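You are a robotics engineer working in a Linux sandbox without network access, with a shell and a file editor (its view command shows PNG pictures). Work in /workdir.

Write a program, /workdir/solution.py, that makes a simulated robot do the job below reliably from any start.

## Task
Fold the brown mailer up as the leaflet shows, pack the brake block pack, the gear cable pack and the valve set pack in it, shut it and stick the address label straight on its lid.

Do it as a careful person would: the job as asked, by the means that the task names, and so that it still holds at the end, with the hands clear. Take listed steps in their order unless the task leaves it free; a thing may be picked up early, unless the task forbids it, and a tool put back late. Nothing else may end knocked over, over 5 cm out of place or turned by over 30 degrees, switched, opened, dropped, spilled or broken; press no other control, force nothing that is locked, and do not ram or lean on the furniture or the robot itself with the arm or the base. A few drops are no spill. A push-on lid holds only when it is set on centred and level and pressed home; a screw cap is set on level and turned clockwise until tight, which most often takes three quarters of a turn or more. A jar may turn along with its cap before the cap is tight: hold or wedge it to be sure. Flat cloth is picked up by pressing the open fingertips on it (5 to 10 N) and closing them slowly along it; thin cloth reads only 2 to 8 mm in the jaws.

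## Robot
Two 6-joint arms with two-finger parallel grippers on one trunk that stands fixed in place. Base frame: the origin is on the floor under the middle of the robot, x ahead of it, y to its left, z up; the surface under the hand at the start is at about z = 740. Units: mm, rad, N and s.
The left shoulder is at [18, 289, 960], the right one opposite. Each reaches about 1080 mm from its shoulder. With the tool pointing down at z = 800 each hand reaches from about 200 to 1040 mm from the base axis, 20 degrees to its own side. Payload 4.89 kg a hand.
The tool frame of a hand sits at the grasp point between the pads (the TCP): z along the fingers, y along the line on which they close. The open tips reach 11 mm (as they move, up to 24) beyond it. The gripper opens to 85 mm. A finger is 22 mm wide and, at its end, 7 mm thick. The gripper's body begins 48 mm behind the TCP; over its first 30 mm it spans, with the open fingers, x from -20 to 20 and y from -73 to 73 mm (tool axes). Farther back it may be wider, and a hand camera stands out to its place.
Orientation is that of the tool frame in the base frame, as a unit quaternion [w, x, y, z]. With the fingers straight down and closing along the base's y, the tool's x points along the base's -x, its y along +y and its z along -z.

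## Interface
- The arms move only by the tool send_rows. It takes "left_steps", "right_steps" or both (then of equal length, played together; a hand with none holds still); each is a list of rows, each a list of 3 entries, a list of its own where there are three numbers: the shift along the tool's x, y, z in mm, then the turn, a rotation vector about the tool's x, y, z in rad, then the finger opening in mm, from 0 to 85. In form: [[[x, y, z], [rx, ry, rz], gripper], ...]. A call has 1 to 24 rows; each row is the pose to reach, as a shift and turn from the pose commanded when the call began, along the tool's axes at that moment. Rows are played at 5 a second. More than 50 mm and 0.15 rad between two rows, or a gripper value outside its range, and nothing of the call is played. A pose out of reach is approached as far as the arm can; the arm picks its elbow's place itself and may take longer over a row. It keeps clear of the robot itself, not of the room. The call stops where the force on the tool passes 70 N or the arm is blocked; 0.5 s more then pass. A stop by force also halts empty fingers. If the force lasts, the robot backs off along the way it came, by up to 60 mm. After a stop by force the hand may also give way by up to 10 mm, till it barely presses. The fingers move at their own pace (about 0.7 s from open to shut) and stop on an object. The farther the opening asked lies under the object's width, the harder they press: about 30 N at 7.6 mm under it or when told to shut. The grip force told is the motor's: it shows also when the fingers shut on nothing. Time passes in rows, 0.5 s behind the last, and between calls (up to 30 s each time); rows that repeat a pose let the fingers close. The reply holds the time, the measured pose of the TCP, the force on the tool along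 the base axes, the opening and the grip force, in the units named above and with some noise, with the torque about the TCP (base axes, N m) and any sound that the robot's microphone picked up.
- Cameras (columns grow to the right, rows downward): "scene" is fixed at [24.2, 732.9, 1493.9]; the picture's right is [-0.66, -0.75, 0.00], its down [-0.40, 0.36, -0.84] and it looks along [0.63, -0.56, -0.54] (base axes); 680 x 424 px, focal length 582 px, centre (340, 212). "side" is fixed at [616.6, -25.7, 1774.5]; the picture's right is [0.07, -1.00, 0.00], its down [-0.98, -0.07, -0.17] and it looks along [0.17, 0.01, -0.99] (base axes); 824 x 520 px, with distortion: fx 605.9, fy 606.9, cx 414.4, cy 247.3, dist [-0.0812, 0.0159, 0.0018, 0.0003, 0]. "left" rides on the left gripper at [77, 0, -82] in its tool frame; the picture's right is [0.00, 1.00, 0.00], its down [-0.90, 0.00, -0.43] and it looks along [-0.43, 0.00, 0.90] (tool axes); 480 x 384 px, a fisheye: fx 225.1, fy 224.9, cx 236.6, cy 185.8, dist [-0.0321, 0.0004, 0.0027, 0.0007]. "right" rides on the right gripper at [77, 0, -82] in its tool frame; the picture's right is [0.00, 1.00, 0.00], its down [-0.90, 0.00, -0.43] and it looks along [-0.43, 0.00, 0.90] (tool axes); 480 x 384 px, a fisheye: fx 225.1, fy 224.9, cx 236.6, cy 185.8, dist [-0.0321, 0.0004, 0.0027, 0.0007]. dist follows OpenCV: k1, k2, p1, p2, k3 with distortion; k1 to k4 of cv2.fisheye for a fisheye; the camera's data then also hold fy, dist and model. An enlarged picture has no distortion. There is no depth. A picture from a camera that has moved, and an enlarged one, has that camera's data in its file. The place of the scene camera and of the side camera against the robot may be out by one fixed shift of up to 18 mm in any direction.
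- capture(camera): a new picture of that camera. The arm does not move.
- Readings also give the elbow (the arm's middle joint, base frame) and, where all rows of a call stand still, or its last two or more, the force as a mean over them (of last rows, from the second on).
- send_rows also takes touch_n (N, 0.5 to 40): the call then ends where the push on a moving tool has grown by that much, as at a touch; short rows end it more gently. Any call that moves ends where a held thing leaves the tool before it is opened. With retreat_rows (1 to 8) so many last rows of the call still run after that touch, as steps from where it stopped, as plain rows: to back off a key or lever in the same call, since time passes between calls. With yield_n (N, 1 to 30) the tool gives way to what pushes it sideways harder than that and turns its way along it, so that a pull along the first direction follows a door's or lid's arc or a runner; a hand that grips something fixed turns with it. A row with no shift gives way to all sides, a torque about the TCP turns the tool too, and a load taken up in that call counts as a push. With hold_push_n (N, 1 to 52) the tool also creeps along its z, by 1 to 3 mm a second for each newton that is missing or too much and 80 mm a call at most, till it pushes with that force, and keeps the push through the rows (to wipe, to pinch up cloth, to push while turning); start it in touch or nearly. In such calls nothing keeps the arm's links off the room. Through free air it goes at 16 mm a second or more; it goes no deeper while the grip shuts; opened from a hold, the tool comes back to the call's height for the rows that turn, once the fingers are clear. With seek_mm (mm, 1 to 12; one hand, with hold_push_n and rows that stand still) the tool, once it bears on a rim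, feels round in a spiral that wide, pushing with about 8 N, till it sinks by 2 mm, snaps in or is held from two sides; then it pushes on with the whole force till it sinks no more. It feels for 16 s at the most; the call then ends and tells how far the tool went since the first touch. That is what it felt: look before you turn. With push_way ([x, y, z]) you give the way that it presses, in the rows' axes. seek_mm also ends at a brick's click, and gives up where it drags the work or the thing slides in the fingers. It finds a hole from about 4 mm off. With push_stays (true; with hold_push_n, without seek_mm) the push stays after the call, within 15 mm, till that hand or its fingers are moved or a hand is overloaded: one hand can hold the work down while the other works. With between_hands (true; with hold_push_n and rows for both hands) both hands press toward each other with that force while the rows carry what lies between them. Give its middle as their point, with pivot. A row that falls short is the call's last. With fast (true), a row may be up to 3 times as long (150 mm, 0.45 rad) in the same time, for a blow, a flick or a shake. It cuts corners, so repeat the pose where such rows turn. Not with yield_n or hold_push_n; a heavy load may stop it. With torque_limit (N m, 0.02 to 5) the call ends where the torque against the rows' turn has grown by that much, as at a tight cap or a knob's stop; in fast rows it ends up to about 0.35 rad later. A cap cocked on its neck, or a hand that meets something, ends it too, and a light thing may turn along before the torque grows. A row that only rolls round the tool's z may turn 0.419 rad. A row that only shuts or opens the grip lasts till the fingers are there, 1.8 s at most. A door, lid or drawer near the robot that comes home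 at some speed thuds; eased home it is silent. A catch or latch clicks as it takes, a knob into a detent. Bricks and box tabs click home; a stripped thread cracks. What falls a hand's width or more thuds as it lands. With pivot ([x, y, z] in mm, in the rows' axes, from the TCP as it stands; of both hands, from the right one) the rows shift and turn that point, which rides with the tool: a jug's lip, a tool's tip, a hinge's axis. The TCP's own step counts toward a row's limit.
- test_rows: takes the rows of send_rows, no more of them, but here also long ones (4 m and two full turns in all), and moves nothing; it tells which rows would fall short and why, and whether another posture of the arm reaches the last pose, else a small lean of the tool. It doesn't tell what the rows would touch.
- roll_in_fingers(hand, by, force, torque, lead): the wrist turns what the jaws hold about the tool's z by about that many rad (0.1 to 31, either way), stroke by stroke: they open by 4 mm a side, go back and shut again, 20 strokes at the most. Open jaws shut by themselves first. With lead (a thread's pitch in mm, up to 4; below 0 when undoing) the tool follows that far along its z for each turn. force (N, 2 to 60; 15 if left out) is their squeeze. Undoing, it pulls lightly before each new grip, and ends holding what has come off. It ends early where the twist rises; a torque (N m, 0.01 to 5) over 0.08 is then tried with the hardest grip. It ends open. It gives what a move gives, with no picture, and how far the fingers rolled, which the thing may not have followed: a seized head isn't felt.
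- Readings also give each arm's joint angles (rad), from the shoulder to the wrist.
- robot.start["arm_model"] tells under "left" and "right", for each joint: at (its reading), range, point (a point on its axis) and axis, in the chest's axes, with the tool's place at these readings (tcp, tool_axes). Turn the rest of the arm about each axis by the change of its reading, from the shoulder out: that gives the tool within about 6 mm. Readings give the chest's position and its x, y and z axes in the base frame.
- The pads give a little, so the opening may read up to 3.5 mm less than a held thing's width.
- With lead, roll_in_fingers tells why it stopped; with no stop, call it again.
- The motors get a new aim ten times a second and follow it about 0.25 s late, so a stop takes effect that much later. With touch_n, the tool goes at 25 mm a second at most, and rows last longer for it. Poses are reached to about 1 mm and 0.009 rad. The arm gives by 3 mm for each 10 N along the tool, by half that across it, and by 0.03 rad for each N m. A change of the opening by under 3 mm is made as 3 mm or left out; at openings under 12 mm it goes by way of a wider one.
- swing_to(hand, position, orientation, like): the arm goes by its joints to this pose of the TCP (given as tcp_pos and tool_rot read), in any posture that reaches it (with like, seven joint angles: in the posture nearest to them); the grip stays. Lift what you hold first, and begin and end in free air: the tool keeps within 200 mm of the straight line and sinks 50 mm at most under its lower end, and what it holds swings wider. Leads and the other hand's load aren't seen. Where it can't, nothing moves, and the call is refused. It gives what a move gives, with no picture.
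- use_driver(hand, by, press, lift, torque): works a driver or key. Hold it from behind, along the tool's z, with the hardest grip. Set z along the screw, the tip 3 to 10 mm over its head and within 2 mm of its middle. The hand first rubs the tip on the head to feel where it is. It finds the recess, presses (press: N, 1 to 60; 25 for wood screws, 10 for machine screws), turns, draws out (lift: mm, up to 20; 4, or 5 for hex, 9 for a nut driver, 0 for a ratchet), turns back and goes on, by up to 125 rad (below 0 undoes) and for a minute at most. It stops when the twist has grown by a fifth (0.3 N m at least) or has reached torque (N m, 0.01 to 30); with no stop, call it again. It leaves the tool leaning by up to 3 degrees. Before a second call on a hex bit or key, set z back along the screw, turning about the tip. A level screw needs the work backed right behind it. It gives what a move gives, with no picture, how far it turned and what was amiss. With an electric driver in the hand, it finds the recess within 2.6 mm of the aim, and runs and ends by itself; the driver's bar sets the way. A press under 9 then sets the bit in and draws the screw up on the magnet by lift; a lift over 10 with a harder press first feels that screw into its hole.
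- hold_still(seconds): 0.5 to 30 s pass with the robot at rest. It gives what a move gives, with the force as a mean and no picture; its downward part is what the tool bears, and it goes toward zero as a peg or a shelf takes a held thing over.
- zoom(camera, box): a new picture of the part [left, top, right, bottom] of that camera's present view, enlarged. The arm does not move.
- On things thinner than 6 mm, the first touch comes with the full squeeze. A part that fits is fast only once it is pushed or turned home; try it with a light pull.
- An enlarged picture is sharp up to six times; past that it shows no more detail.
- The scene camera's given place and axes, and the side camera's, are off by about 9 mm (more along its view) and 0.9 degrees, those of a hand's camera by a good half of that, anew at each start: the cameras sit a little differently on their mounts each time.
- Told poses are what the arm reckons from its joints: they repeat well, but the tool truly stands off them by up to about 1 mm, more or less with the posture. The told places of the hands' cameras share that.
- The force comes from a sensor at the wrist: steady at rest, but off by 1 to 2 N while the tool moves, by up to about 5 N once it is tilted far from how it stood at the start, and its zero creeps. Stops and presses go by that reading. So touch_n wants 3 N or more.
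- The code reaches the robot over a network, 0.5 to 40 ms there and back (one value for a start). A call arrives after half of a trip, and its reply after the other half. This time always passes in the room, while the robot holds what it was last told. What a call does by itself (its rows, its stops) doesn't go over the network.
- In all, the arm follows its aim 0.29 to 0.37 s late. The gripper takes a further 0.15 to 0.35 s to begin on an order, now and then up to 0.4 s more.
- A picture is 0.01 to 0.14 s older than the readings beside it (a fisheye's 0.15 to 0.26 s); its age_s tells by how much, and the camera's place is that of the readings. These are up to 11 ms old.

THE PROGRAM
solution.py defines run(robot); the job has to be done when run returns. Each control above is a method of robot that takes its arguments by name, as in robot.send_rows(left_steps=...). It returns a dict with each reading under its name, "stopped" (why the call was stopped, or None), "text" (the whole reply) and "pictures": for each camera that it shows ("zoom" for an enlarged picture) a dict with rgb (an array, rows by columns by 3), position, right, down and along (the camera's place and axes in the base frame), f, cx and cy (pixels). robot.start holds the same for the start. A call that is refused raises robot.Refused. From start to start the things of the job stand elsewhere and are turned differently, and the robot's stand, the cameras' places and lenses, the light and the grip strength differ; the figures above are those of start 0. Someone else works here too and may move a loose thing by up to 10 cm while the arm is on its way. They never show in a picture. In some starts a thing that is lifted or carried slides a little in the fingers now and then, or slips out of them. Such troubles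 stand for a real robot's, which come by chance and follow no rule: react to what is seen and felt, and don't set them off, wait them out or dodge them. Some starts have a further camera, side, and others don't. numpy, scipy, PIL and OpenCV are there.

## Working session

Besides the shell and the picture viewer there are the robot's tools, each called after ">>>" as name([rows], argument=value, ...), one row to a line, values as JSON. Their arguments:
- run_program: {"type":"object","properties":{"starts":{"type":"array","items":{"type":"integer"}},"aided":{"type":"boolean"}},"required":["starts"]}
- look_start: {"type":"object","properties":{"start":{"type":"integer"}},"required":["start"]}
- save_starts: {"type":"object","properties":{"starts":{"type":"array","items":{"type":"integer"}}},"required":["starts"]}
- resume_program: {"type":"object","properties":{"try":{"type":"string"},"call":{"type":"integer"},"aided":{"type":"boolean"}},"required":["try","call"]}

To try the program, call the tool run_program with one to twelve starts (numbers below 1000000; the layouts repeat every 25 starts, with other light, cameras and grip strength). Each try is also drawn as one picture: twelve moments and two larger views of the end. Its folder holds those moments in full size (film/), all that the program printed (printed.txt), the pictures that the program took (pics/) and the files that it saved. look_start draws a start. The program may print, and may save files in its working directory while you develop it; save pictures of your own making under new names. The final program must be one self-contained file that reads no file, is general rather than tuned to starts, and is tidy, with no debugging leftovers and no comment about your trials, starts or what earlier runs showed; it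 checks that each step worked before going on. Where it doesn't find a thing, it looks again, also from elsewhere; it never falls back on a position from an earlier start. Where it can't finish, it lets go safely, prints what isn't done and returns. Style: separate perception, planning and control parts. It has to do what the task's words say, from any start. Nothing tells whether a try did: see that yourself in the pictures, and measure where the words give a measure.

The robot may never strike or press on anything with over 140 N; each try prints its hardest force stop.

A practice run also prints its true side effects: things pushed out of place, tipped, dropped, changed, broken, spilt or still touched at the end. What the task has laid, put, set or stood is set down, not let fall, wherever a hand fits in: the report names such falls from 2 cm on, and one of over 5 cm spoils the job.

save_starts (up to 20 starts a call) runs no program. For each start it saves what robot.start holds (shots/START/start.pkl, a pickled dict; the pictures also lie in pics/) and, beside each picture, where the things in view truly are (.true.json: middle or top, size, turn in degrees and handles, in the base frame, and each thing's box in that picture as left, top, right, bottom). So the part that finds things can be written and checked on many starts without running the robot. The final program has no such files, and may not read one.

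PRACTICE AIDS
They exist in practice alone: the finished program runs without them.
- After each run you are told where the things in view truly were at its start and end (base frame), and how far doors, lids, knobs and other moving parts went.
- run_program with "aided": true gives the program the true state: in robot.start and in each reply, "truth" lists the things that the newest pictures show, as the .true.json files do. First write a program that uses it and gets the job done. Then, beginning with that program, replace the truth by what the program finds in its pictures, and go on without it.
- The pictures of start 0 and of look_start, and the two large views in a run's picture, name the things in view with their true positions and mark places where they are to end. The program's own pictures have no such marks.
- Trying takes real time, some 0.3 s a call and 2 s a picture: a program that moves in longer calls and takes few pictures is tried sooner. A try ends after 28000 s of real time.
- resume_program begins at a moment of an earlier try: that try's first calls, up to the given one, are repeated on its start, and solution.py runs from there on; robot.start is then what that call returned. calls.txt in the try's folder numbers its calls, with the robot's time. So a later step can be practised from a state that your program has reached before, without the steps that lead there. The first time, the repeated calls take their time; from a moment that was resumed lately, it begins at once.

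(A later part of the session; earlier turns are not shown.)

View /workdir/runs/002_start0/pics/001_zoom.png

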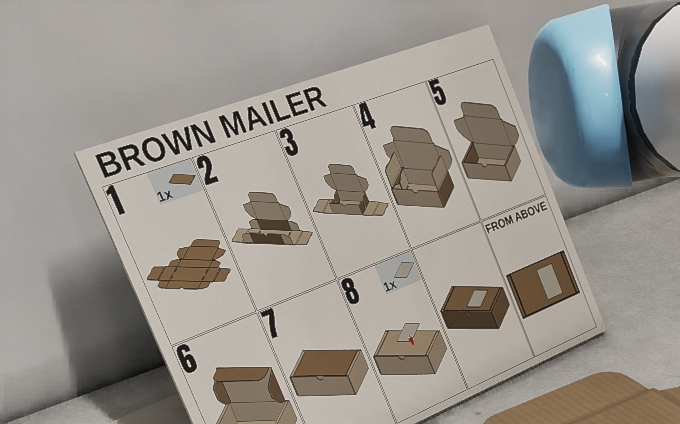

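View /workdir/runs/002_start0/pics/002_zoom.png

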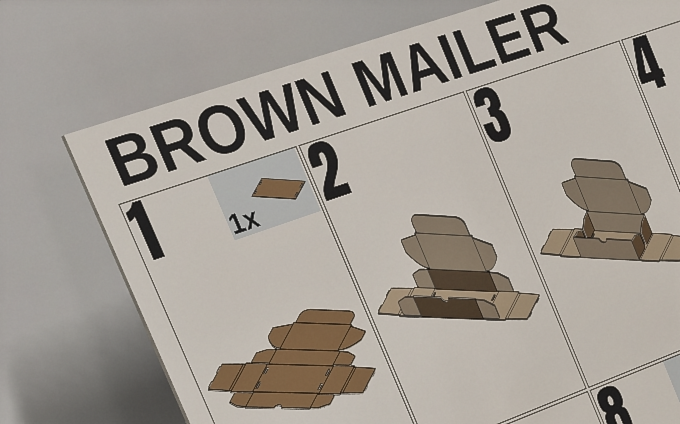

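View /workdir/runs/002_start0/pics/003_zoom.png

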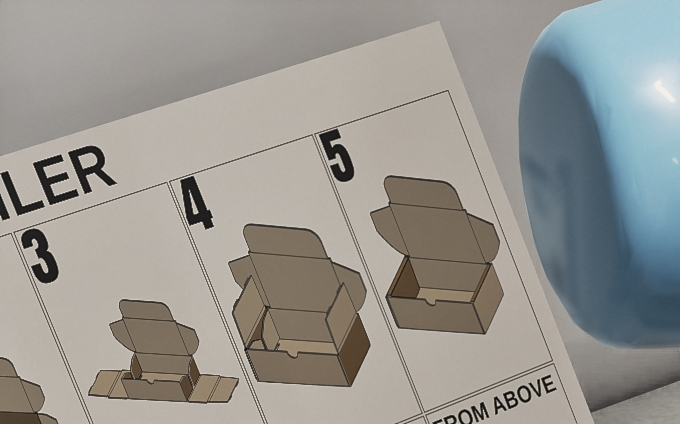

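View /workdir/runs/002_start0/pics/006_zoom.png

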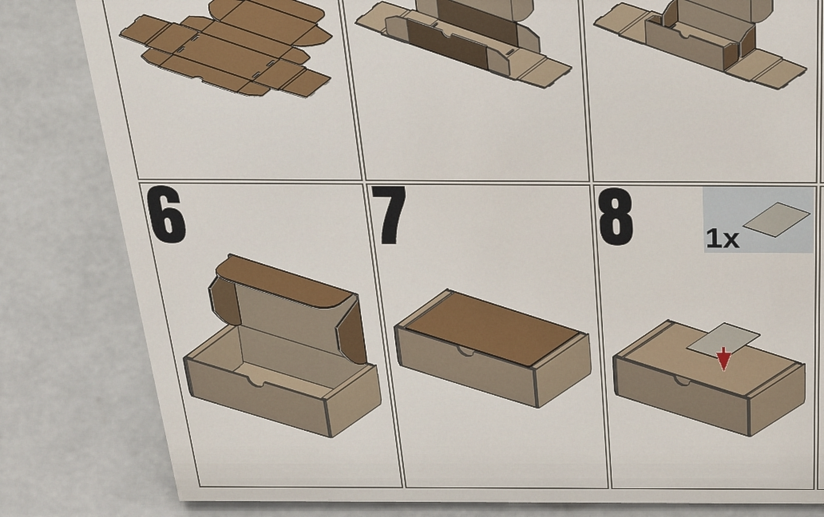

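View /workdir/runs/002_start0/pics/007_zoom.png

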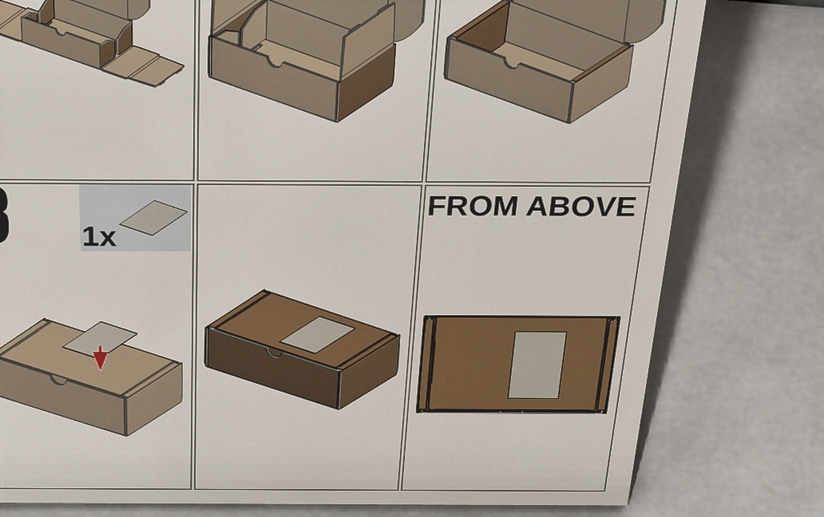

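View /workdir/runs/002_start0/pics/008_zoom.png

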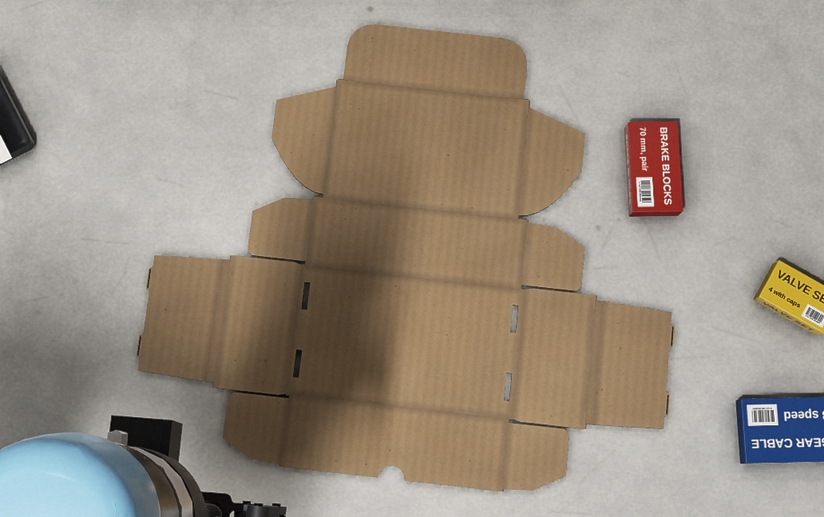

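View /workdir/runs/002_start0/pics/009_zoom.png

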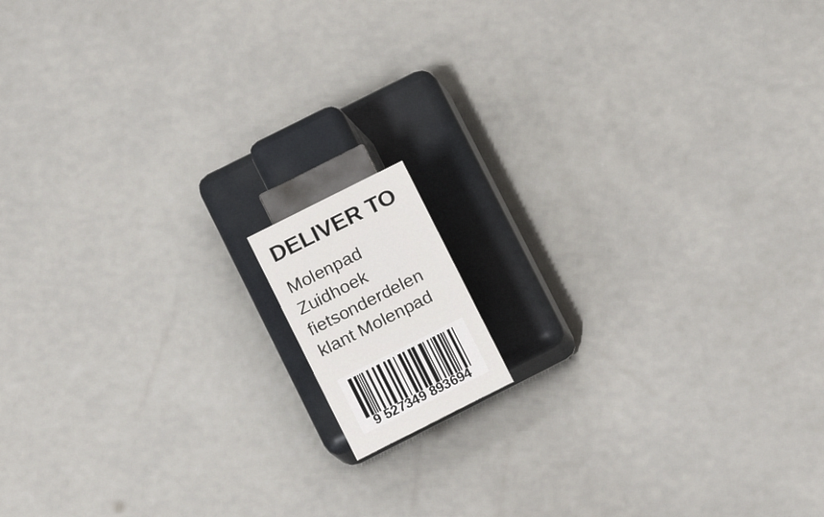

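View /workdir/runs/002_start0/pics/010_zoom.png

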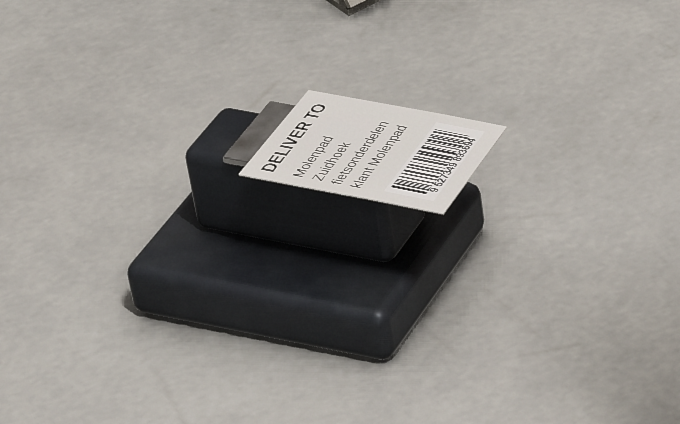

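View /workdir/runs/002_start0/pics/011_zoom.png

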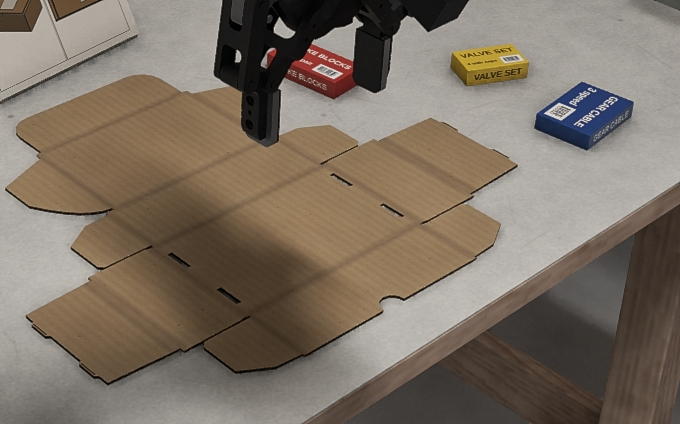

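```bash
cd /workdir; cat > survey.py <<'EOF'
import json,glob,pickle,numpy as np
from PIL import Image, ImageDraw
for s in range(25):
    st=pickle.load(open(f'shots/{s}/start.pkl','rb'))
    T={}
    for f in glob.glob(f'shots/{s}/pics/*.true.json'):
        for t in json.load(open(f))['things']: T[t['name']]=t
    print(s,list(st['pictures']),st['left_tcp_pos'],st['right_tcp_pos'],st['chest position'],st['chest axes'][0])
    for n,t in T.items():
        if 'size' in t: print('    ',n,t.get('centre',t.get('top')),t['size'],t['yaw'],t.get('foot_top_z'))
W,H=510,318
for k in range(0,25,9):
    im=Image.new('RGB',(W*3,H*3))
    for i,s in enumerate(range(k,min(25,k+9))):
        a=Image.open(f'shots/{s}/pics/000_scene.png').resize((W,H))
        ImageDraw.Draw(a).text((5,5),str(s),fill=(255,0,0))
        im.paste(a,((i%3)*W,(i//3)*H))
    im.save(f'pics/survey_{k}.png')
EOF
python3 survey.py; pip list 2>/dev/null
```

```text
0 ['scene', 'right', 'left', 'side'] [597.0, 106.8, 989.7] [640.1, -462.2, 1043.4] [0.1, 0.0, 960.1] [1.0, -0.0004, 0.0]
     brown mailer [746.0, -34.0, 741.0] [186.0, 108.0, 3.0] -92.0 [740.0, 743.0]
     brake block pack [907.0, -231.0, 749.0] [78.0, 42.0, 18.0] -174.0 [740.0, 758.0]
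     brown mailer inside [750.0, -35.0, 743.0] [142.0, 81.0] -92.0 None
     gear cable pack [697.0, -347.0, 748.0] [75.0, 52.0, 16.0] 96.0 [740.0, 756.0]
     valve set pack [807.0, -354.0, 748.0] [60.0, 36.0, 17.0] -116.0 [740.0, 757.0]
     address label [879.0, 333.0, 800.0] [50.0, 76.0, 0.0] -57.0 [800.0, 801.0]
1 ['scene', 'right', 'left', 'side'] [653.3, 147.5, 1036.8] [629.8, -361.2, 1040.1] [-0.2, -0.1, 960.1] [1.0, -0.0004, 0.0]
     brown mailer [717.0, 28.0, 741.0] [186.0, 108.0, 3.0] -91.0 [740.0, 743.0]
     brake block pack [856.0, -219.0, 749.0] [78.0, 42.0, 18.0] -95.0 [740.0, 758.0]
     brown mailer inside [721.0, 28.0, 743.0] [142.0, 81.0] -91.0 None
     gear cable pack [743.0, -317.0, 748.0] [75.0, 52.0, 16.0] 106.0 [740.0, 756.0]
     valve set pack [935.0, -322.0, 748.0] [60.0, 36.0, 17.0] 75.0 [740.0, 757.0]
     address label [708.0, 331.0, 800.0] [50.0, 76.0, 0.0] -59.0 [800.0, 801.0]
     label stand [736.0, 347.0, 770.0] [80.0, 100.0, 60.0] -59.0 [740.0, 800.0]
2 ['scene', 'right', 'left', 'side'] [598.2, 120.4, 1066.2] [632.4, -469.2, 1072.1] [0.0, -0.1, 959.9] [1.0, -0.0004, 0.0]
     brown mailer [797.0, -63.0, 741.0] [186.0, 108.0, 3.0] -118.0 [740.0, 743.0]
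     brake block pack [892.0, -415.0, 749.0] [78.0, 42.0, 18.0] -70.0 [740.0, 758.0]
     brown mailer inside [801.0, -64.0, 743.0] [142.0, 81.0] -118.0 None
     gear cable pack [793.0, -434.0, 748.0] [75.0, 52.0, 16.0] -41.0 [740.0, 756.0]
     valve set pack [761.0, -323.0, 748.0] [60.0, 36.0, 17.0] -52.0 [740.0, 757.0]
     address label [806.0, 297.0, 800.0] [50.0, 76.0, 0.0] -120.0 [800.0, 801.0]
     label stand [834.0, 281.0, 770.0] [80.0, 100.0, 60.0] -120.0 [740.0, 800.0]
3 ['scene', 'right', 'left', 'side'] [684.9, 236.6, 1025.1] [541.5, -342.5, 993.2] [0.1, 0.2, 959.9] [1.0, 0.0, 0.0]
     brown mailer [724.0, 15.0, 741.0] [186.0, 108.0, 3.0] -62.0 [740.0, 743.0]
     brake block pack [864.0, -201.0, 749.0] [78.0, 42.0, 18.0] 42.0 [740.0, 758.0]
     brown mailer inside [727.0, 17.0, 743.0] [142.0, 81.0] -62.0 None
     gear cable pack [732.0, -262.0, 748.0] [75.0, 52.0, 16.0] -80.0 [740.0, 756.0]
     valve set pack [851.0, -382.0, 748.0] [60.0, 36.0, 17.0] -29.0 [740.0, 757.0]
     address label [833.0, 302.0, 800.0] [50.0, 76.0, 0.0] -65.0 [800.0, 801.0]
     label stand [862.0, 316.0, 770.0] [80.0, 100.0, 60.0] -65.0 [740.0, 800.0]
4 ['scene', 'right', 'left', 'side'] [680.9, 280.7, 1062.3] [686.8, -367.2, 1049.0] [-0.0, 0.1, 959.9] [1.0, -0.0004, 0.0]
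     brown mailer [861.0, 42.0, 741.0] [186.0, 108.0, 3.0] 68.0 [740.0, 743.0]
     brake block pack [702.0, -214.0, 749.0] [78.0, 42.0, 18.0] 13.0 [740.0, 758.0]
     brown mailer inside [858.0, 44.0, 743.0] [142.0, 81.0] 68.0 None
     gear cable pack [958.0, -191.0, 748.0] [75.0, 52.0, 16.0] 10.0 [740.0, 756.0]
     valve set pack [895.0, -363.0, 748.0] [60.0, 36.0, 17.0] -85.0 [740.0, 757.0]
     address label [885.0, 369.0, 800.0] [50.0, 76.0, 0.0] -71.0 [800.0, 801.0]
     label stand [915.0, 379.0, 770.0] [80.0, 100.0, 60.0] -71.0 [740.0, 800.0]
5 ['scene', 'right', 'left', 'side'] [544.5, 133.3, 1072.4] [571.2, -312.9, 1041.9] [-0.0, 0.0, 960.0] [1.0, 0.0, 0.0]
     brown mailer [709.0, 27.0, 741.0] [186.0, 108.0, 3.0] -100.0 [740.0, 743.0]
     brake block pack [703.0, -271.0, 749.0] [78.0, 42.0, 18.0] -157.0 [740.0, 758.0]
     brown mailer inside [713.0, 27.0, 743.0] [142.0, 81.0] -100.0 None
     gear cable pack [833.0, -318.0, 748.0] [75.0, 52.0, 16.0] -115.0 [740.0, 756.0]
     valve set pack [857.0, -177.0, 748.0] [60.0, 36.0, 17.0] -11.0 [740.0, 757.0]
     address label [660.0, 330.0, 800.0] [50.0, 76.0, 0.0] -100.0 [800.0, 801.0]
     label stand [691.0, 325.0, 770.0] [80.0, 100.0, 60.0] -100.0 [740.0, 800.0]
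6 ['scene', 'right', 'left', 'side'] [552.1, 233.8, 974.9] [511.5, -312.7, 979.0] [0.1, 0.1, 960.0] [1.0, 0.0, 0.0]
     brown mailer [697.0, 26.0, 741.0] [186.0, 108.0, 3.0] -86.0 [740.0, 743.0]
     brake block pack [763.0, -378.0, 749.0] [78.0, 42.0, 18.0] 19.0 [740.0, 758.0]
     brown mailer inside [701.0, 26.0, 743.0] [142.0, 81.0] -86.0 None
     gear cable pack [801.0, -207.0, 748.0] [75.0, 52.0, 16.0] 67.0 [740.0, 756.0]
     valve set pack [665.0, -258.0, 748.0] [60.0, 36.0, 17.0] -179.0 [740.0, 757.0]
     address label [896.0, 270.0, 800.0] [50.0, 76.0, 0.0] -64.0 [800.0, 801.0]
7 ['scene', 'right', 'left', 'side'] [708.1, 209.7, 989.4] [574.4, -218.5, 1079.5] [0.2, 0.1, 960.0] [1.0, -0.0004, 0.0]
     brown mailer [741.0, 47.0, 741.0] [186.0, 108.0, 3.0] -101.0 [740.0, 743.0]
     brake block pack [1019.0, -172.0, 749.0] [78.0, 42.0, 18.0] 82.0 [740.0, 758.0]
     brown mailer inside [745.0, 47.0, 743.0] [142.0, 81.0] -101.0 None
     gear cable pack [835.0, -184.0, 748.0] [75.0, 52.0, 16.0] 175.0 [740.0, 756.0]
     valve set pack [828.0, -316.0, 748.0] [60.0, 36.0, 17.0] 113.0 [740.0, 757.0]
     address label [877.0, 320.0, 800.0] [50.0, 76.0, 0.0] -129.0 [800.0, 801.0]
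     label stand [902.0, 300.0, 770.0] [80.0, 100.0, 60.0] -129.0 [740.0, 800.0]
8 ['scene', 'right', 'left', 'side'] [546.3, 125.0, 1055.6] [518.4, -294.9, 1019.4] [-0.1, 0.1, 960.0] [1.0, 0.0, 0.0]
     brown mailer [735.0, -37.0, 741.0] [186.0, 108.0, 3.0] -104.0 [740.0, 743.0]
     brake block pack [689.0, -361.0, 749.0] [78.0, 42.0, 18.0] -155.0 [740.0, 758.0]
     brown mailer inside [738.0, -38.0, 743.0] [142.0, 81.0] -104.0 None
     gear cable pack [864.0, -335.0, 748.0] [75.0, 52.0, 16.0] 116.0 [740.0, 756.0]
     valve set pack [925.0, -244.0, 748.0] [60.0, 36.0, 17.0] -152.0 [740.0, 757.0]
     address label [757.0, 385.0, 800.0] [50.0, 76.0, 0.0] -116.0 [800.0, 801.0]
9 ['scene', 'right', 'left', 'side'] [534.7, 169.8, 1018.0] [698.6, -371.6, 1028.4] [-0.1, 0.0, 960.1] [1.0, -0.0004, 0.0]
     brown mailer [823.0, -62.0, 741.0] [186.0, 108.0, 3.0] 43.0 [740.0, 743.0]
     brake block pack [675.0, -411.0, 749.0] [78.0, 42.0, 18.0] 109.0 [740.0, 758.0]
     brown mailer inside [820.0, -59.0, 743.0] [142.0, 81.0] 43.0 None
     gear cable pack [856.0, -453.0, 748.0] [75.0, 52.0, 16.0] 120.0 [740.0, 756.0]
     valve set pack [779.0, -285.0, 748.0] [60.0, 36.0, 17.0] 165.0 [740.0, 757.0]
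     address label [783.0, 275.0, 800.0] [50.0, 76.0, 0.0] -90.0 [800.0, 801.0]
     label stand [815.0, 275.0, 770.0] [80.0, 100.0, 60.0] -90.0 [740.0, 800.0]
10 ['scene', 'right', 'left', 'side'] [543.8, 133.7, 1057.4] [496.1, -398.7, 992.0] [-0.3, -0.0, 959.9] [1.0, 0.0, 0.0]
     brown mailer [730.0, -56.0, 741.0] [186.0, 108.0, 3.0] -85.0 [740.0, 743.0]
     brake block pack [826.0, -310.0, 749.0] [78.0, 42.0, 18.0] 62.0 [740.0, 758.0]
     brown mailer inside [734.0, -56.0, 743.0] [142.0, 81.0] -85.0 None
     gear cable pack [671.0, -332.0, 748.0] [75.0, 52.0, 16.0] 121.0 [740.0, 756.0]
     valve set pack [762.0, -469.0, 748.0] [60.0, 36.0, 17.0] -23.0 [740.0, 757.0]
     address label [905.0, 188.0, 800.0] [50.0, 76.0, 0.0] -90.0 [800.0, 801.0]
11 ['scene', 'right', 'left', 'side'] [594.0, 147.3, 986.8] [671.0, -328.8, 1007.7] [0.1, 0.1, 960.0] [1.0, -0.0004, 0.0]
     brown mailer [704.0, -12.0, 741.0] [186.0, 108.0, 3.0] -100.0 [740.0, 743.0]
     brake block pack [746.0, -355.0, 749.0] [78.0, 42.0, 18.0] -107.0 [740.0, 758.0]
     brown mailer inside [708.0, -13.0, 743.0] [142.0, 81.0] -100.0 None
     gear cable pack [893.0, -333.0, 748.0] [75.0, 52.0, 16.0] -37.0 [740.0, 756.0]
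     valve set pack [802.0, -233.0, 748.0] [60.0, 36.0, 17.0] 27.0 [740.0, 757.0]
     address label [769.0, 255.0, 800.0] [50.0, 76.0, 0.0] -95.0 [800.0, 801.0]
     label stand [801.0, 252.0, 770.0] [80.0, 100.0, 60.0] -95.0 [740.0, 800.0]
12 ['scene', 'right', 'left', 'side'] [627.9, 215.5, 1066.9] [594.7, -321.9, 1077.9] [0.0, 0.3, 959.8] [1.0, -0.0004, 0.0]
     brown mailer [869.0, 8.0, 741.0] [186.0, 108.0, 3.0] 67.0 [740.0, 743.0]
     brake block pack [756.0, -323.0, 749.0] [78.0, 42.0, 18.0] -103.0 [740.0, 758.0]
     brown mailer inside [865.0, 9.0, 743.0] [142.0, 81.0] 67.0 None
     gear cable pack [922.0, -305.0, 748.0] [75.0, 52.0, 16.0] 122.0 [740.0, 756.0]
     valve set pack [1005.0, -124.0, 748.0] [60.0, 36.0, 17.0] 116.0 [740.0, 757.0]
     address label [781.0, 348.0, 800.0] [50.0, 76.0, 0.0] -98.0 [800.0, 801.0]
     label stand [812.0, 344.0, 770.0] [80.0, 100.0, 60.0] -98.0 [740.0, 800.0]
13 ['scene', 'right', 'left', 'side'] [699.4, 292.5, 978.2] [502.9, -246.8, 1056.7] [0.1, -0.1, 959.8] [1.0, -0.0004, 0.0]
     brown mailer [682.0, 117.0, 741.0] [186.0, 108.0, 3.0] -87.0 [740.0, 743.0]
     brake block pack [671.0, -225.0, 749.0] [78.0, 42.0, 18.0] 115.0 [740.0, 758.0]
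     brown mailer inside [686.0, 117.0, 743.0] [142.0, 81.0] -87.0 None
     gear cable pack [762.0, -349.0, 748.0] [75.0, 52.0, 16.0] -130.0 [740.0, 756.0]
     valve set pack [811.0, -87.0, 748.0] [60.0, 36.0, 17.0] 10.0 [740.0, 757.0]
     address label [875.0, 415.0, 800.0] [50.0, 76.0, 0.0] -82.0 [800.0, 801.0]
     label stand [906.0, 420.0, 770.0] [80.0, 100.0, 60.0] -82.0 [740.0, 800.0]
14 ['scene', 'right', 'left', 'side'] [552.9, 91.3, 1076.2] [626.1, -380.3, 1003.6] [0.0, -0.0, 960.0] [1.0, 0.0, 0.0]
     brown mailer [720.0, -95.0, 741.0] [186.0, 108.0, 3.0] -100.0 [740.0, 743.0]
     brake block pack [905.0, -358.0, 749.0] [78.0, 42.0, 18.0] 39.0 [740.0, 758.0]
     brown mailer inside [724.0, -96.0, 743.0] [142.0, 81.0] -100.0 None
     gear cable pack [952.0, -487.0, 748.0] [75.0, 52.0, 16.0] 58.0 [740.0, 756.0]
     valve set pack [734.0, -410.0, 748.0] [60.0, 36.0, 17.0] 91.0 [740.0, 757.0]
     address label [898.0, 200.0, 800.0] [50.0, 76.0, 0.0] -115.0 [800.0, 801.0]
15 ['scene', 'right', 'left', 'side'] [608.6, 138.5, 980.2] [583.6, -421.7, 1070.6] [-0.1, 0.1, 960.1] [1.0, 0.0, 0.0]
     brown mailer [755.0, -42.0, 741.0] [186.0, 108.0, 3.0] -94.0 [740.0, 743.0]
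     brake block pack [650.0, -278.0, 749.0] [78.0, 42.0, 18.0] -14.0 [740.0, 758.0]
     brown mailer inside [759.0, -42.0, 743.0] [142.0, 81.0] -94.0 None
     gear cable pack [863.0, -274.0, 748.0] [75.0, 52.0, 16.0] 5.0 [740.0, 756.0]
     valve set pack [729.0, -391.0, 748.0] [60.0, 36.0, 17.0] -80.0 [740.0, 757.0]
     address label [680.0, 295.0, 800.0] [50.0, 76.0, 0.0] -69.0 [800.0, 801.0]
     label stand [710.0, 307.0, 770.0] [80.0, 100.0, 60.0] -69.0 [740.0, 800.0]
16 ['scene', 'right', 'left', 'side'] [533.2, 172.3, 1024.0] [634.4, -304.6, 1009.9] [0.1, 0.0, 960.0] [1.0, -0.0004, 0.0]
     brown mailer [739.0, -6.0, 741.0] [186.0, 108.0, 3.0] -90.0 [740.0, 743.0]
     brake block pack [760.0, -255.0, 749.0] [78.0, 42.0, 18.0] 16.0 [740.0, 758.0]
     brown mailer inside [743.0, -6.0, 743.0] [142.0, 81.0] -90.0 None
     gear cable pack [895.0, -358.0, 748.0] [75.0, 52.0, 16.0] 79.0 [740.0, 756.0]
     valve set pack [885.0, -227.0, 748.0] [60.0, 36.0, 17.0] -135.0 [740.0, 757.0]
     address label [871.0, 358.0, 800.0] [50.0, 76.0, 0.0] -109.0 [800.0, 801.0]
17 ['scene', 'right', 'left', 'side'] [636.0, 146.4, 1002.5] [645.3, -351.8, 976.3] [0.0, 0.0, 959.9] [1.0, -0.0004, 0.0]
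     brown mailer [783.0, 23.0, 741.0] [186.0, 108.0, 3.0] -147.0 [740.0, 743.0]
     brake block pack [931.0, -325.0, 749.0] [78.0, 42.0, 18.0] -176.0 [740.0, 758.0]
     brown mailer inside [785.0, 20.0, 743.0] [142.0, 81.0] -147.0 None
     gear cable pack [734.0, -380.0, 748.0] [75.0, 52.0, 16.0] 166.0 [740.0, 756.0]
     valve set pack [780.0, -265.0, 748.0] [60.0, 36.0, 17.0] -53.0 [740.0, 757.0]
     address label [799.0, 341.0, 800.0] [50.0, 76.0, 0.0] -109.0 [800.0, 801.0]
     label stand [829.0, 330.0, 770.0] [80.0, 100.0, 60.0] -109.0 [740.0, 800.0]
18 ['scene', 'right', 'left', 'side'] [556.3, 71.1, 1052.9] [605.9, -387.7, 998.1] [-0.1, -0.1, 959.9] [1.0, 0.0, 0.0]
     brown mailer [762.0, -54.0, 741.0] [186.0, 108.0, 3.0] -121.0 [740.0, 743.0]
     brake block pack [895.0, -462.0, 749.0] [78.0, 42.0, 18.0] 28.0 [740.0, 758.0]
     brown mailer inside [765.0, -56.0, 743.0] [142.0, 81.0] -121.0 None
     gear cable pack [726.0, -404.0, 748.0] [75.0, 52.0, 16.0] 96.0 [740.0, 756.0]
     valve set pack [791.0, -340.0, 748.0] [60.0, 36.0, 17.0] 87.0 [740.0, 757.0]
     address label [951.0, 307.0, 800.0] [50.0, 76.0, 0.0] -121.0 [800.0, 801.0]
19 ['scene', 'right', 'left', 'side'] [581.1, 167.1, 1025.2] [592.7, -314.0, 988.9] [-0.1, 0.0, 959.9] [1.0, 0.0, 0.0]
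     brown mailer [743.0, 77.0, 741.0] [186.0, 108.0, 3.0] -128.0 [740.0, 743.0]
     brake block pack [679.0, -308.0, 749.0] [78.0, 42.0, 18.0] -13.0 [740.0, 758.0]
     brown mailer inside [747.0, 74.0, 743.0] [142.0, 81.0] -128.0 None
     gear cable pack [876.0, -356.0, 748.0] [75.0, 52.0, 16.0] 35.0 [740.0, 756.0]
     valve set pack [816.0, -226.0, 748.0] [60.0, 36.0, 17.0] 134.0 [740.0, 757.0]
     address label [916.0, 318.0, 800.0] [50.0, 76.0, 0.0] -74.0 [800.0, 801.0]
20 ['scene', 'right', 'left', 'side'] [692.8, 226.4, 995.8] [659.5, -238.5, 1031.5] [-0.0, 0.1, 959.9] [1.0, -0.0004, 0.0]
     brown mailer [784.0, 73.0, 741.0] [186.0, 108.0, 3.0] -54.0 [740.0, 743.0]
     brake block pack [661.0, -267.0, 749.0] [78.0, 42.0, 18.0] 153.0 [740.0, 758.0]
     brown mailer inside [787.0, 75.0, 743.0] [142.0, 81.0] -54.0 None
     gear cable pack [684.0, -160.0, 748.0] [75.0, 52.0, 16.0] -34.0 [740.0, 756.0]
     valve set pack [779.0, -324.0, 748.0] [60.0, 36.0, 17.0] -94.0 [740.0, 757.0]
     address label [761.0, 355.0, 800.0] [50.0, 76.0, 0.0] -68.0 [800.0, 801.0]
     label stand [791.0, 367.0, 770.0] [80.0, 100.0, 60.0] -68.0 [740.0, 800.0]
21 ['scene', 'right', 'left', 'side'] [539.5, 152.3, 1068.3] [624.9, -368.1, 1029.0] [-0.0, -0.0, 960.1] [1.0, -0.0004, 0.0]
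     brown mailer [846.0, -23.0, 741.0] [186.0, 108.0, 3.0] 52.0 [740.0, 743.0]
     brake block pack [832.0, -356.0, 749.0] [78.0, 42.0, 18.0] -159.0 [740.0, 758.0]
     brown mailer inside [842.0, -21.0, 743.0] [142.0, 81.0] 52.0 None
     gear cable pack [1007.0, -366.0, 748.0] [75.0, 52.0, 16.0] -83.0 [740.0, 756.0]
     valve set pack [941.0, -217.0, 748.0] [60.0, 36.0, 17.0] 74.0 [740.0, 757.0]
     address label [772.0, 363.0, 800.0] [50.0, 76.0, 0.0] -124.0 [800.0, 801.0]
22 ['scene', 'right', 'left', 'side'] [539.7, 149.3, 975.6] [602.3, -400.5, 1065.6] [0.2, 0.1, 959.9] [1.0, 0.0, 0.0]
     brown mailer [763.0, -85.0, 741.0] [186.0, 108.0, 3.0] -86.0 [740.0, 743.0]
     brake block pack [918.0, -394.0, 749.0] [78.0, 42.0, 18.0] -87.0 [740.0, 758.0]
     brown mailer inside [767.0, -85.0, 743.0] [142.0, 81.0] -86.0 None
     gear cable pack [790.0, -357.0, 748.0] [75.0, 52.0, 16.0] -85.0 [740.0, 756.0]
     valve set pack [704.0, -407.0, 748.0] [60.0, 36.0, 17.0] -41.0 [740.0, 757.0]
     address label [873.0, 215.0, 800.0] [50.0, 76.0, 0.0] -72.0 [800.0, 801.0]
23 ['scene', 'right', 'left', 'side'] [545.7, 129.0, 995.9] [504.8, -379.6, 1034.1] [0.0, -0.1, 960.0] [1.0, -0.0004, 0.0]
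     brown mailer [738.0, -36.0, 741.0] [186.0, 108.0, 3.0] -116.0 [740.0, 743.0]
     brake block pack [809.0, -323.0, 749.0] [78.0, 42.0, 18.0] -60.0 [740.0, 758.0]
     brown mailer inside [741.0, -38.0, 743.0] [142.0, 81.0] -116.0 None
     gear cable pack [664.0, -326.0, 748.0] [75.0, 52.0, 16.0] -128.0 [740.0, 756.0]
     valve set pack [897.0, -327.0, 748.0] [60.0, 36.0, 17.0] -171.0 [740.0, 757.0]
     address label [872.0, 230.0, 800.0] [50.0, 76.0, 0.0] -67.0 [800.0, 801.0]
24 ['scene', 'right', 'left', 'side'] [525.3, 195.3, 983.4] [559.4, -211.8, 1052.4] [0.1, -0.1, 959.9] [1.0, -0.0004, 0.0]
     brown mailer [867.0, 99.0, 741.0] [186.0, 108.0, 3.0] 60.0 [740.0, 743.0]
     brake block pack [691.0, -293.0, 749.0] [78.0, 42.0, 18.0] -72.0 [740.0, 758.0]
     brown mailer inside [863.0, 101.0, 743.0] [142.0, 81.0] 60.0 None
     gear cable pack [873.0, -259.0, 748.0] [75.0, 52.0, 16.0] 9.0 [740.0, 756.0]
     valve set pack [790.0, -182.0, 748.0] [60.0, 36.0, 17.0] -12.0 [740.0, 757.0]
     address label [942.0, 380.0, 800.0] [50.0, 76.0, 0.0] -99.0 [800.0, 801.0]
```

View /workdir/pics/survey_0.png

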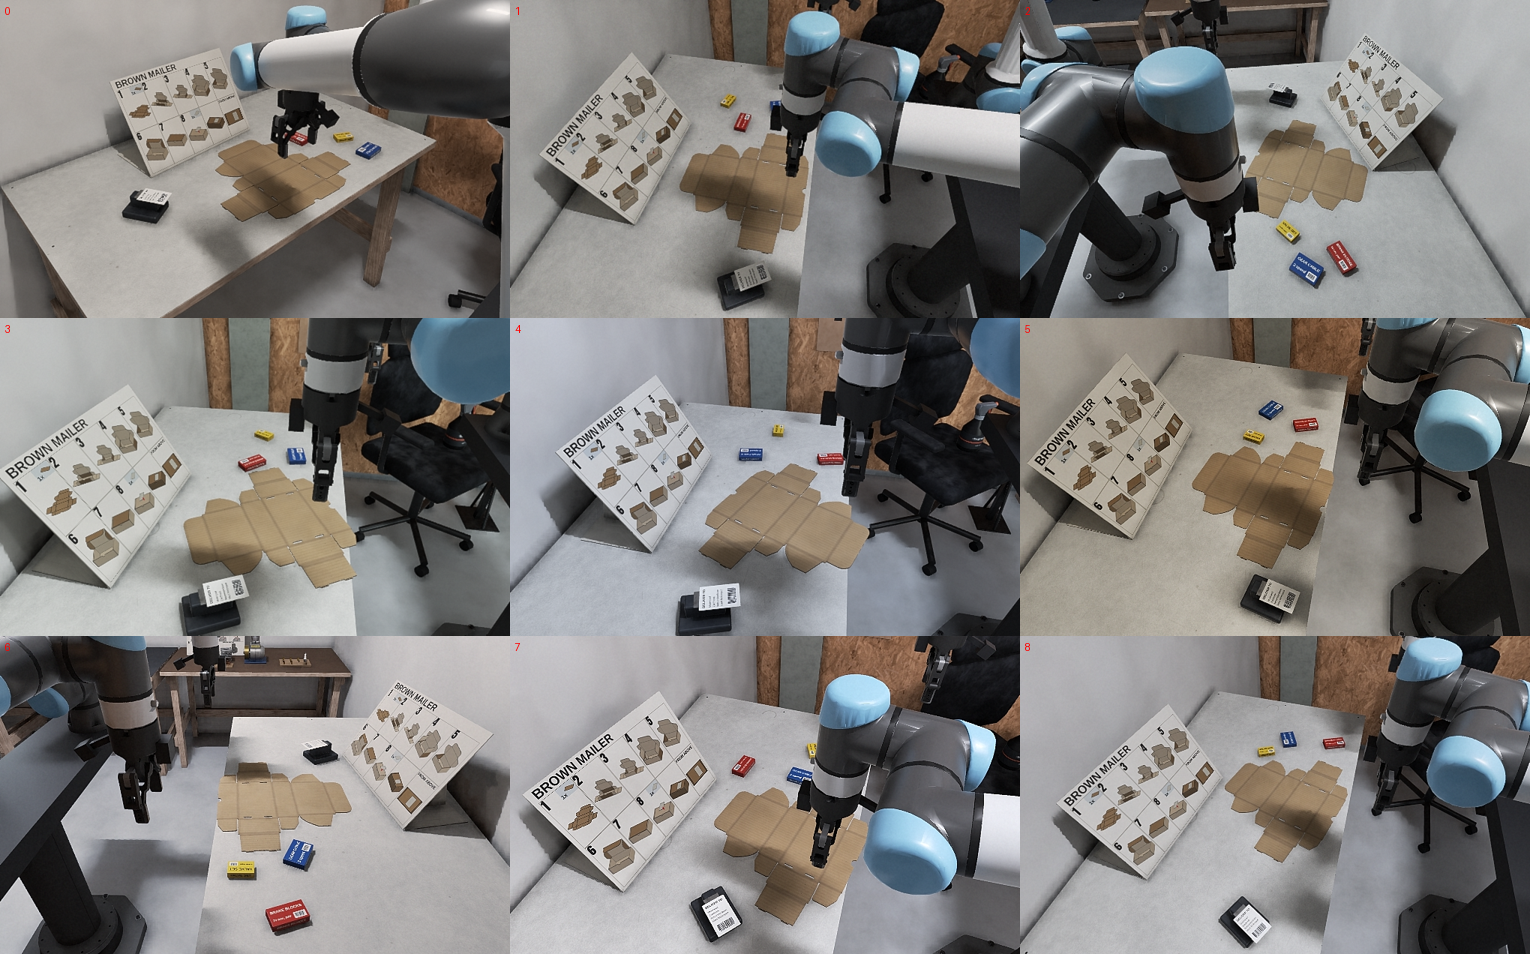

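View /workdir/pics/survey_9.png

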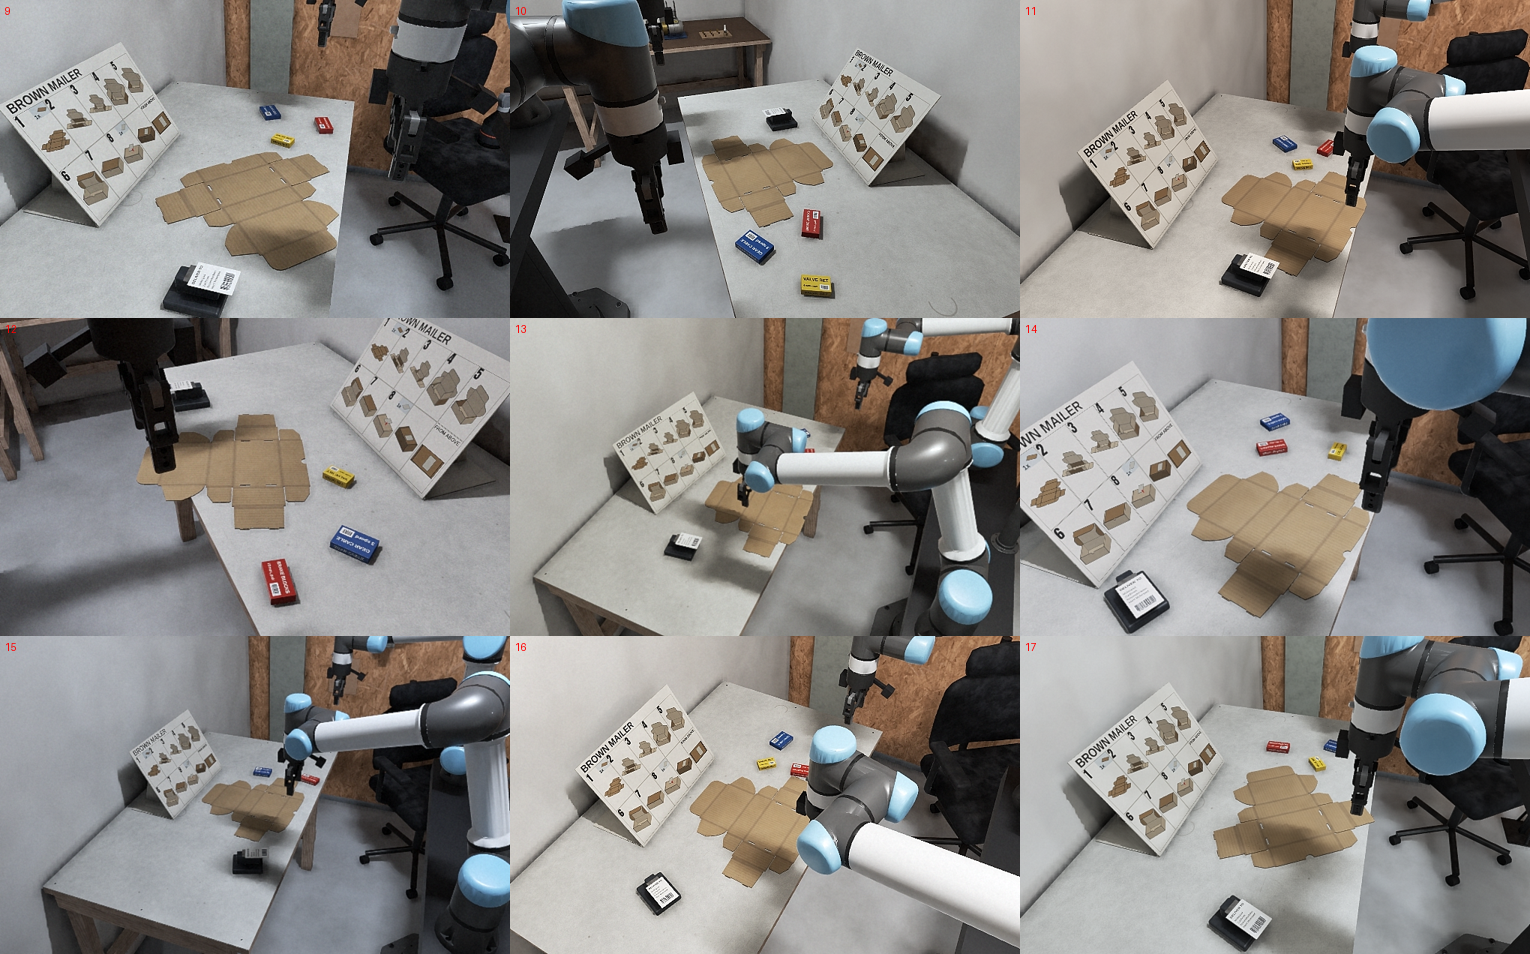

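View /workdir/pics/survey_18.png

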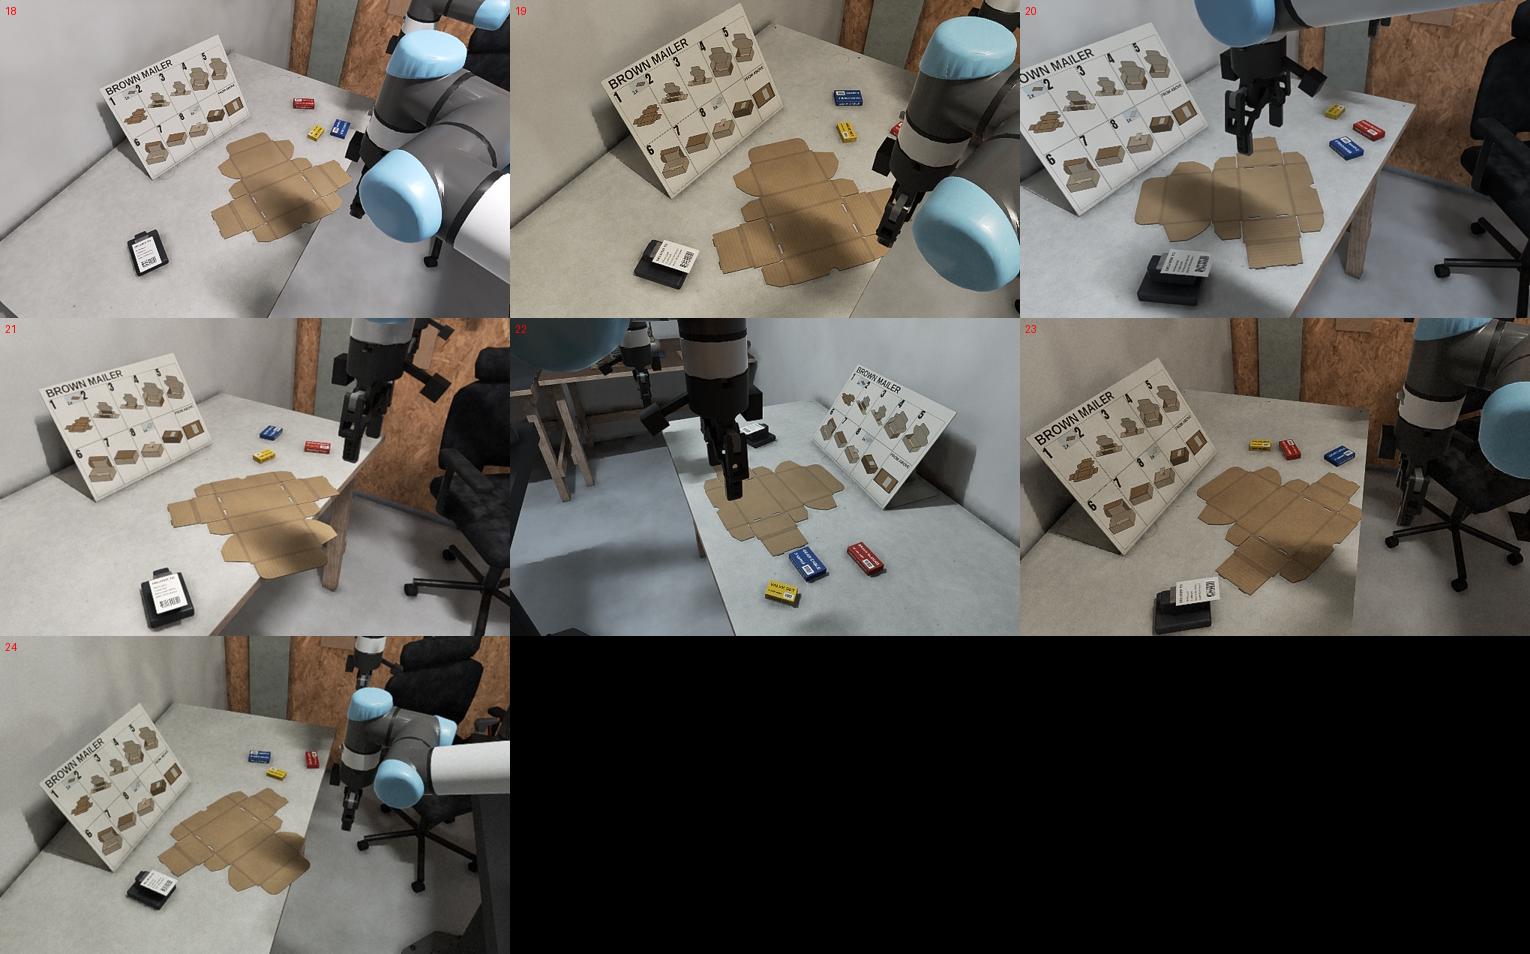

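```bash
cd /workdir; cat > geom_truth.py <<'EOF'
import json,glob,pickle,numpy as np,collections
D=collections.defaultdict(lambda:collections.defaultdict(list))
for s in range(25):
    T={}
    for f in glob.glob(f'shots/{s}/pics/*.true.json'):
        for t in json.load(open(f))['things']: T[t['name']]=t
    m=T['brown mailer']; c=np.array(m['centre']); 
    a=T['brown mailer left inner wall']['centre']; b=T['brown mailer right inner wall']['centre']
    y=np.arctan2(b[1]-a[1],b[0]-a[0])
    R=np.array([[np.cos(y),-np.sin(y),0],[np.sin(y),np.cos(y),0],[0,0,1]])
    for n,t in T.items():
        if n.startswith('brown mailer '):
            for k in('centre','pivot','top'):
                if k in t: D[n][k].append((np.array(t[k])-c)@R)
            if 'axis' in t: D[n]['axis'].append(np.array(t['axis'])@R)
            if 'handles' in t: D[n]['handle'].append((np.array(t['handles'][0])-c)@R)
        if n=='address label' and 'label stand' in T:
            yy=np.radians(t['yaw']);Rr=np.array([[np.cos(yy),-np.sin(yy),0],[np.sin(yy),np.cos(yy),0],[0,0,1]])
            D['stand']['c'].append((np.array(T['label stand']['centre'])-t['centre'])@Rr)
        if n not in D and not n.startswith('brown'): D[n]['n'].append([0])
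for n,d in D.items():
    print(n,{k:(np.round(np.mean(v,0),1).tolist(),len(v)) for k,v in d.items()})
EOF
python3 geom_truth.py; python3 -c "
import pickle
st=pickle.load(open('/workdir/shots/0/start.pkl','rb'));print(st.keys()); print(st.get('text'))
import cv2,scipy,numpy,PIL;print(cv2.__version__,scipy.__version__,numpy.__version__)
try:
    import matplotlib; print('mpl')
except Exception as e: print(e)
try:
    import mujoco; print('mj')
except Exception as e: print(e)
"; which gcc g++ cc
```

```text
dict_keys(['stopped', 'text', 'time_s', 'left_tcp_pos', 'left_tool_rot', 'left_contact_force', 'left_ft_torque', 'left_grip_width', 'left_finger_force', 'left_joint angles', 'left_elbow', 'right_tcp_pos', 'right_tool_rot', 'right_contact_force', 'right_ft_torque', 'right_grip_width', 'right_finger_force', 'right_joint angles', 'right_elbow', 'chest position', 'chest axes', 'pictures', 'arm_model'])
time_s: 0.0
left_tcp_pos: [597.0, 106.8, 989.7]
left_tool_rot: [0.0, 0.0, 1.0, 0.0]
left_contact_force: [0.0, 0.0, 0.0]
left_ft_torque: [0.0, 0.0, 0.0]
left_grip_width: 85.3
left_finger_force: 0.0
left_joint angles: [0.311, 0.328, 0.0, 1.581, 1.909, 1.571, 0.311]
left_elbow: [189.0, 370.9, 1362.1]
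right_tcp_pos: [640.1, -462.2, 1043.4]
right_tool_rot: [0.001, 0.001, 1.0, 0.0]
right_contact_force: [0.0, 0.0, 0.0]
right_ft_torque: [0.0, 0.0, 0.0]
right_grip_width: 85.3
right_finger_force: 0.1
right_joint angles: [-0.305, 0.201, 0.0, 1.604, 1.806, 1.571, -0.304]
right_elbow: [142.9, -438.8, 1375.9]
chest position: [0.1, 0.0, 960.1]
chest axes: [[1.0, -0.0004, 0.0], [0.0004, 1.0, 0.0], [0.0, 0.0, 1.0]]
4.12.0 1.16.1 2.3.5
No module named 'matplotlib'
mjTraceback (most recent call last):
  File "/workdir/geom_truth.py", line 8, in <module>
    a=T['brown mailer left inner wall']['centre']; b=T['brown mailer right inner wall']['centre']
                                                     ~^^^^^^^^^^^^^^^^^^^^^^^^^^^^^^^^^
KeyError: 'brown mailer right inner wall'
which: no gcc in (/usr/local/sbin:/usr/local/bin:/usr/sbin:/usr/bin:/sbin:/bin)
which: no g++ in (/usr/local/sbin:/usr/local/bin:/usr/sbin:/usr/bin:/sbin:/bin)
which: no cc in (/usr/local/sbin:/usr/local/bin:/usr/sbin:/usr/bin:/sbin:/bin)
```

>>> look_start(start=4)

```text
time_s: 0.0
left_tcp_pos: [680.9, 280.7, 1062.3]
left_tool_rot: [0.0, 0.0, 1.0, 0.0]
left_contact_force: [0.0, 0.0, 0.0]
left_ft_torque: [0.0, 0.0, 0.0]
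left_grip_width: 85.2
left_finger_force: 0.1
left_joint angles: [0.009, 0.321, 0.0, 1.4, 1.721, 1.571, 0.007]
left_elbow: [194.1, 412.0, 1363.1]
right_tcp_pos: [686.8, -367.2, 1049.0]
right_tool_rot: [0.0, -0.001, 1.0, 0.0]
right_contact_force: [0.0, 0.0, 0.0]
right_ft_torque: [0.0, 0.0, 0.0]
right_grip_width: 85.2
right_finger_force: 0.0
right_joint angles: [-0.129, 0.311, 0.0, 1.449, 1.759, 1.571, -0.131]
right_elbow: [190.0, -429.9, 1365.0]
chest position: [-0.0, 0.1, 959.9]
chest axes: [[1.0, -0.0004, 0.0], [0.0004, 1.0, 0.0], [0.0, 0.0, 1.0]]
pictures: runs/004_start4/pics/000_scene.png, runs/004_start4/pics/000_right.png, runs/004_start4/pics/000_left.png, runs/004_start4/pics/000_side.png
```

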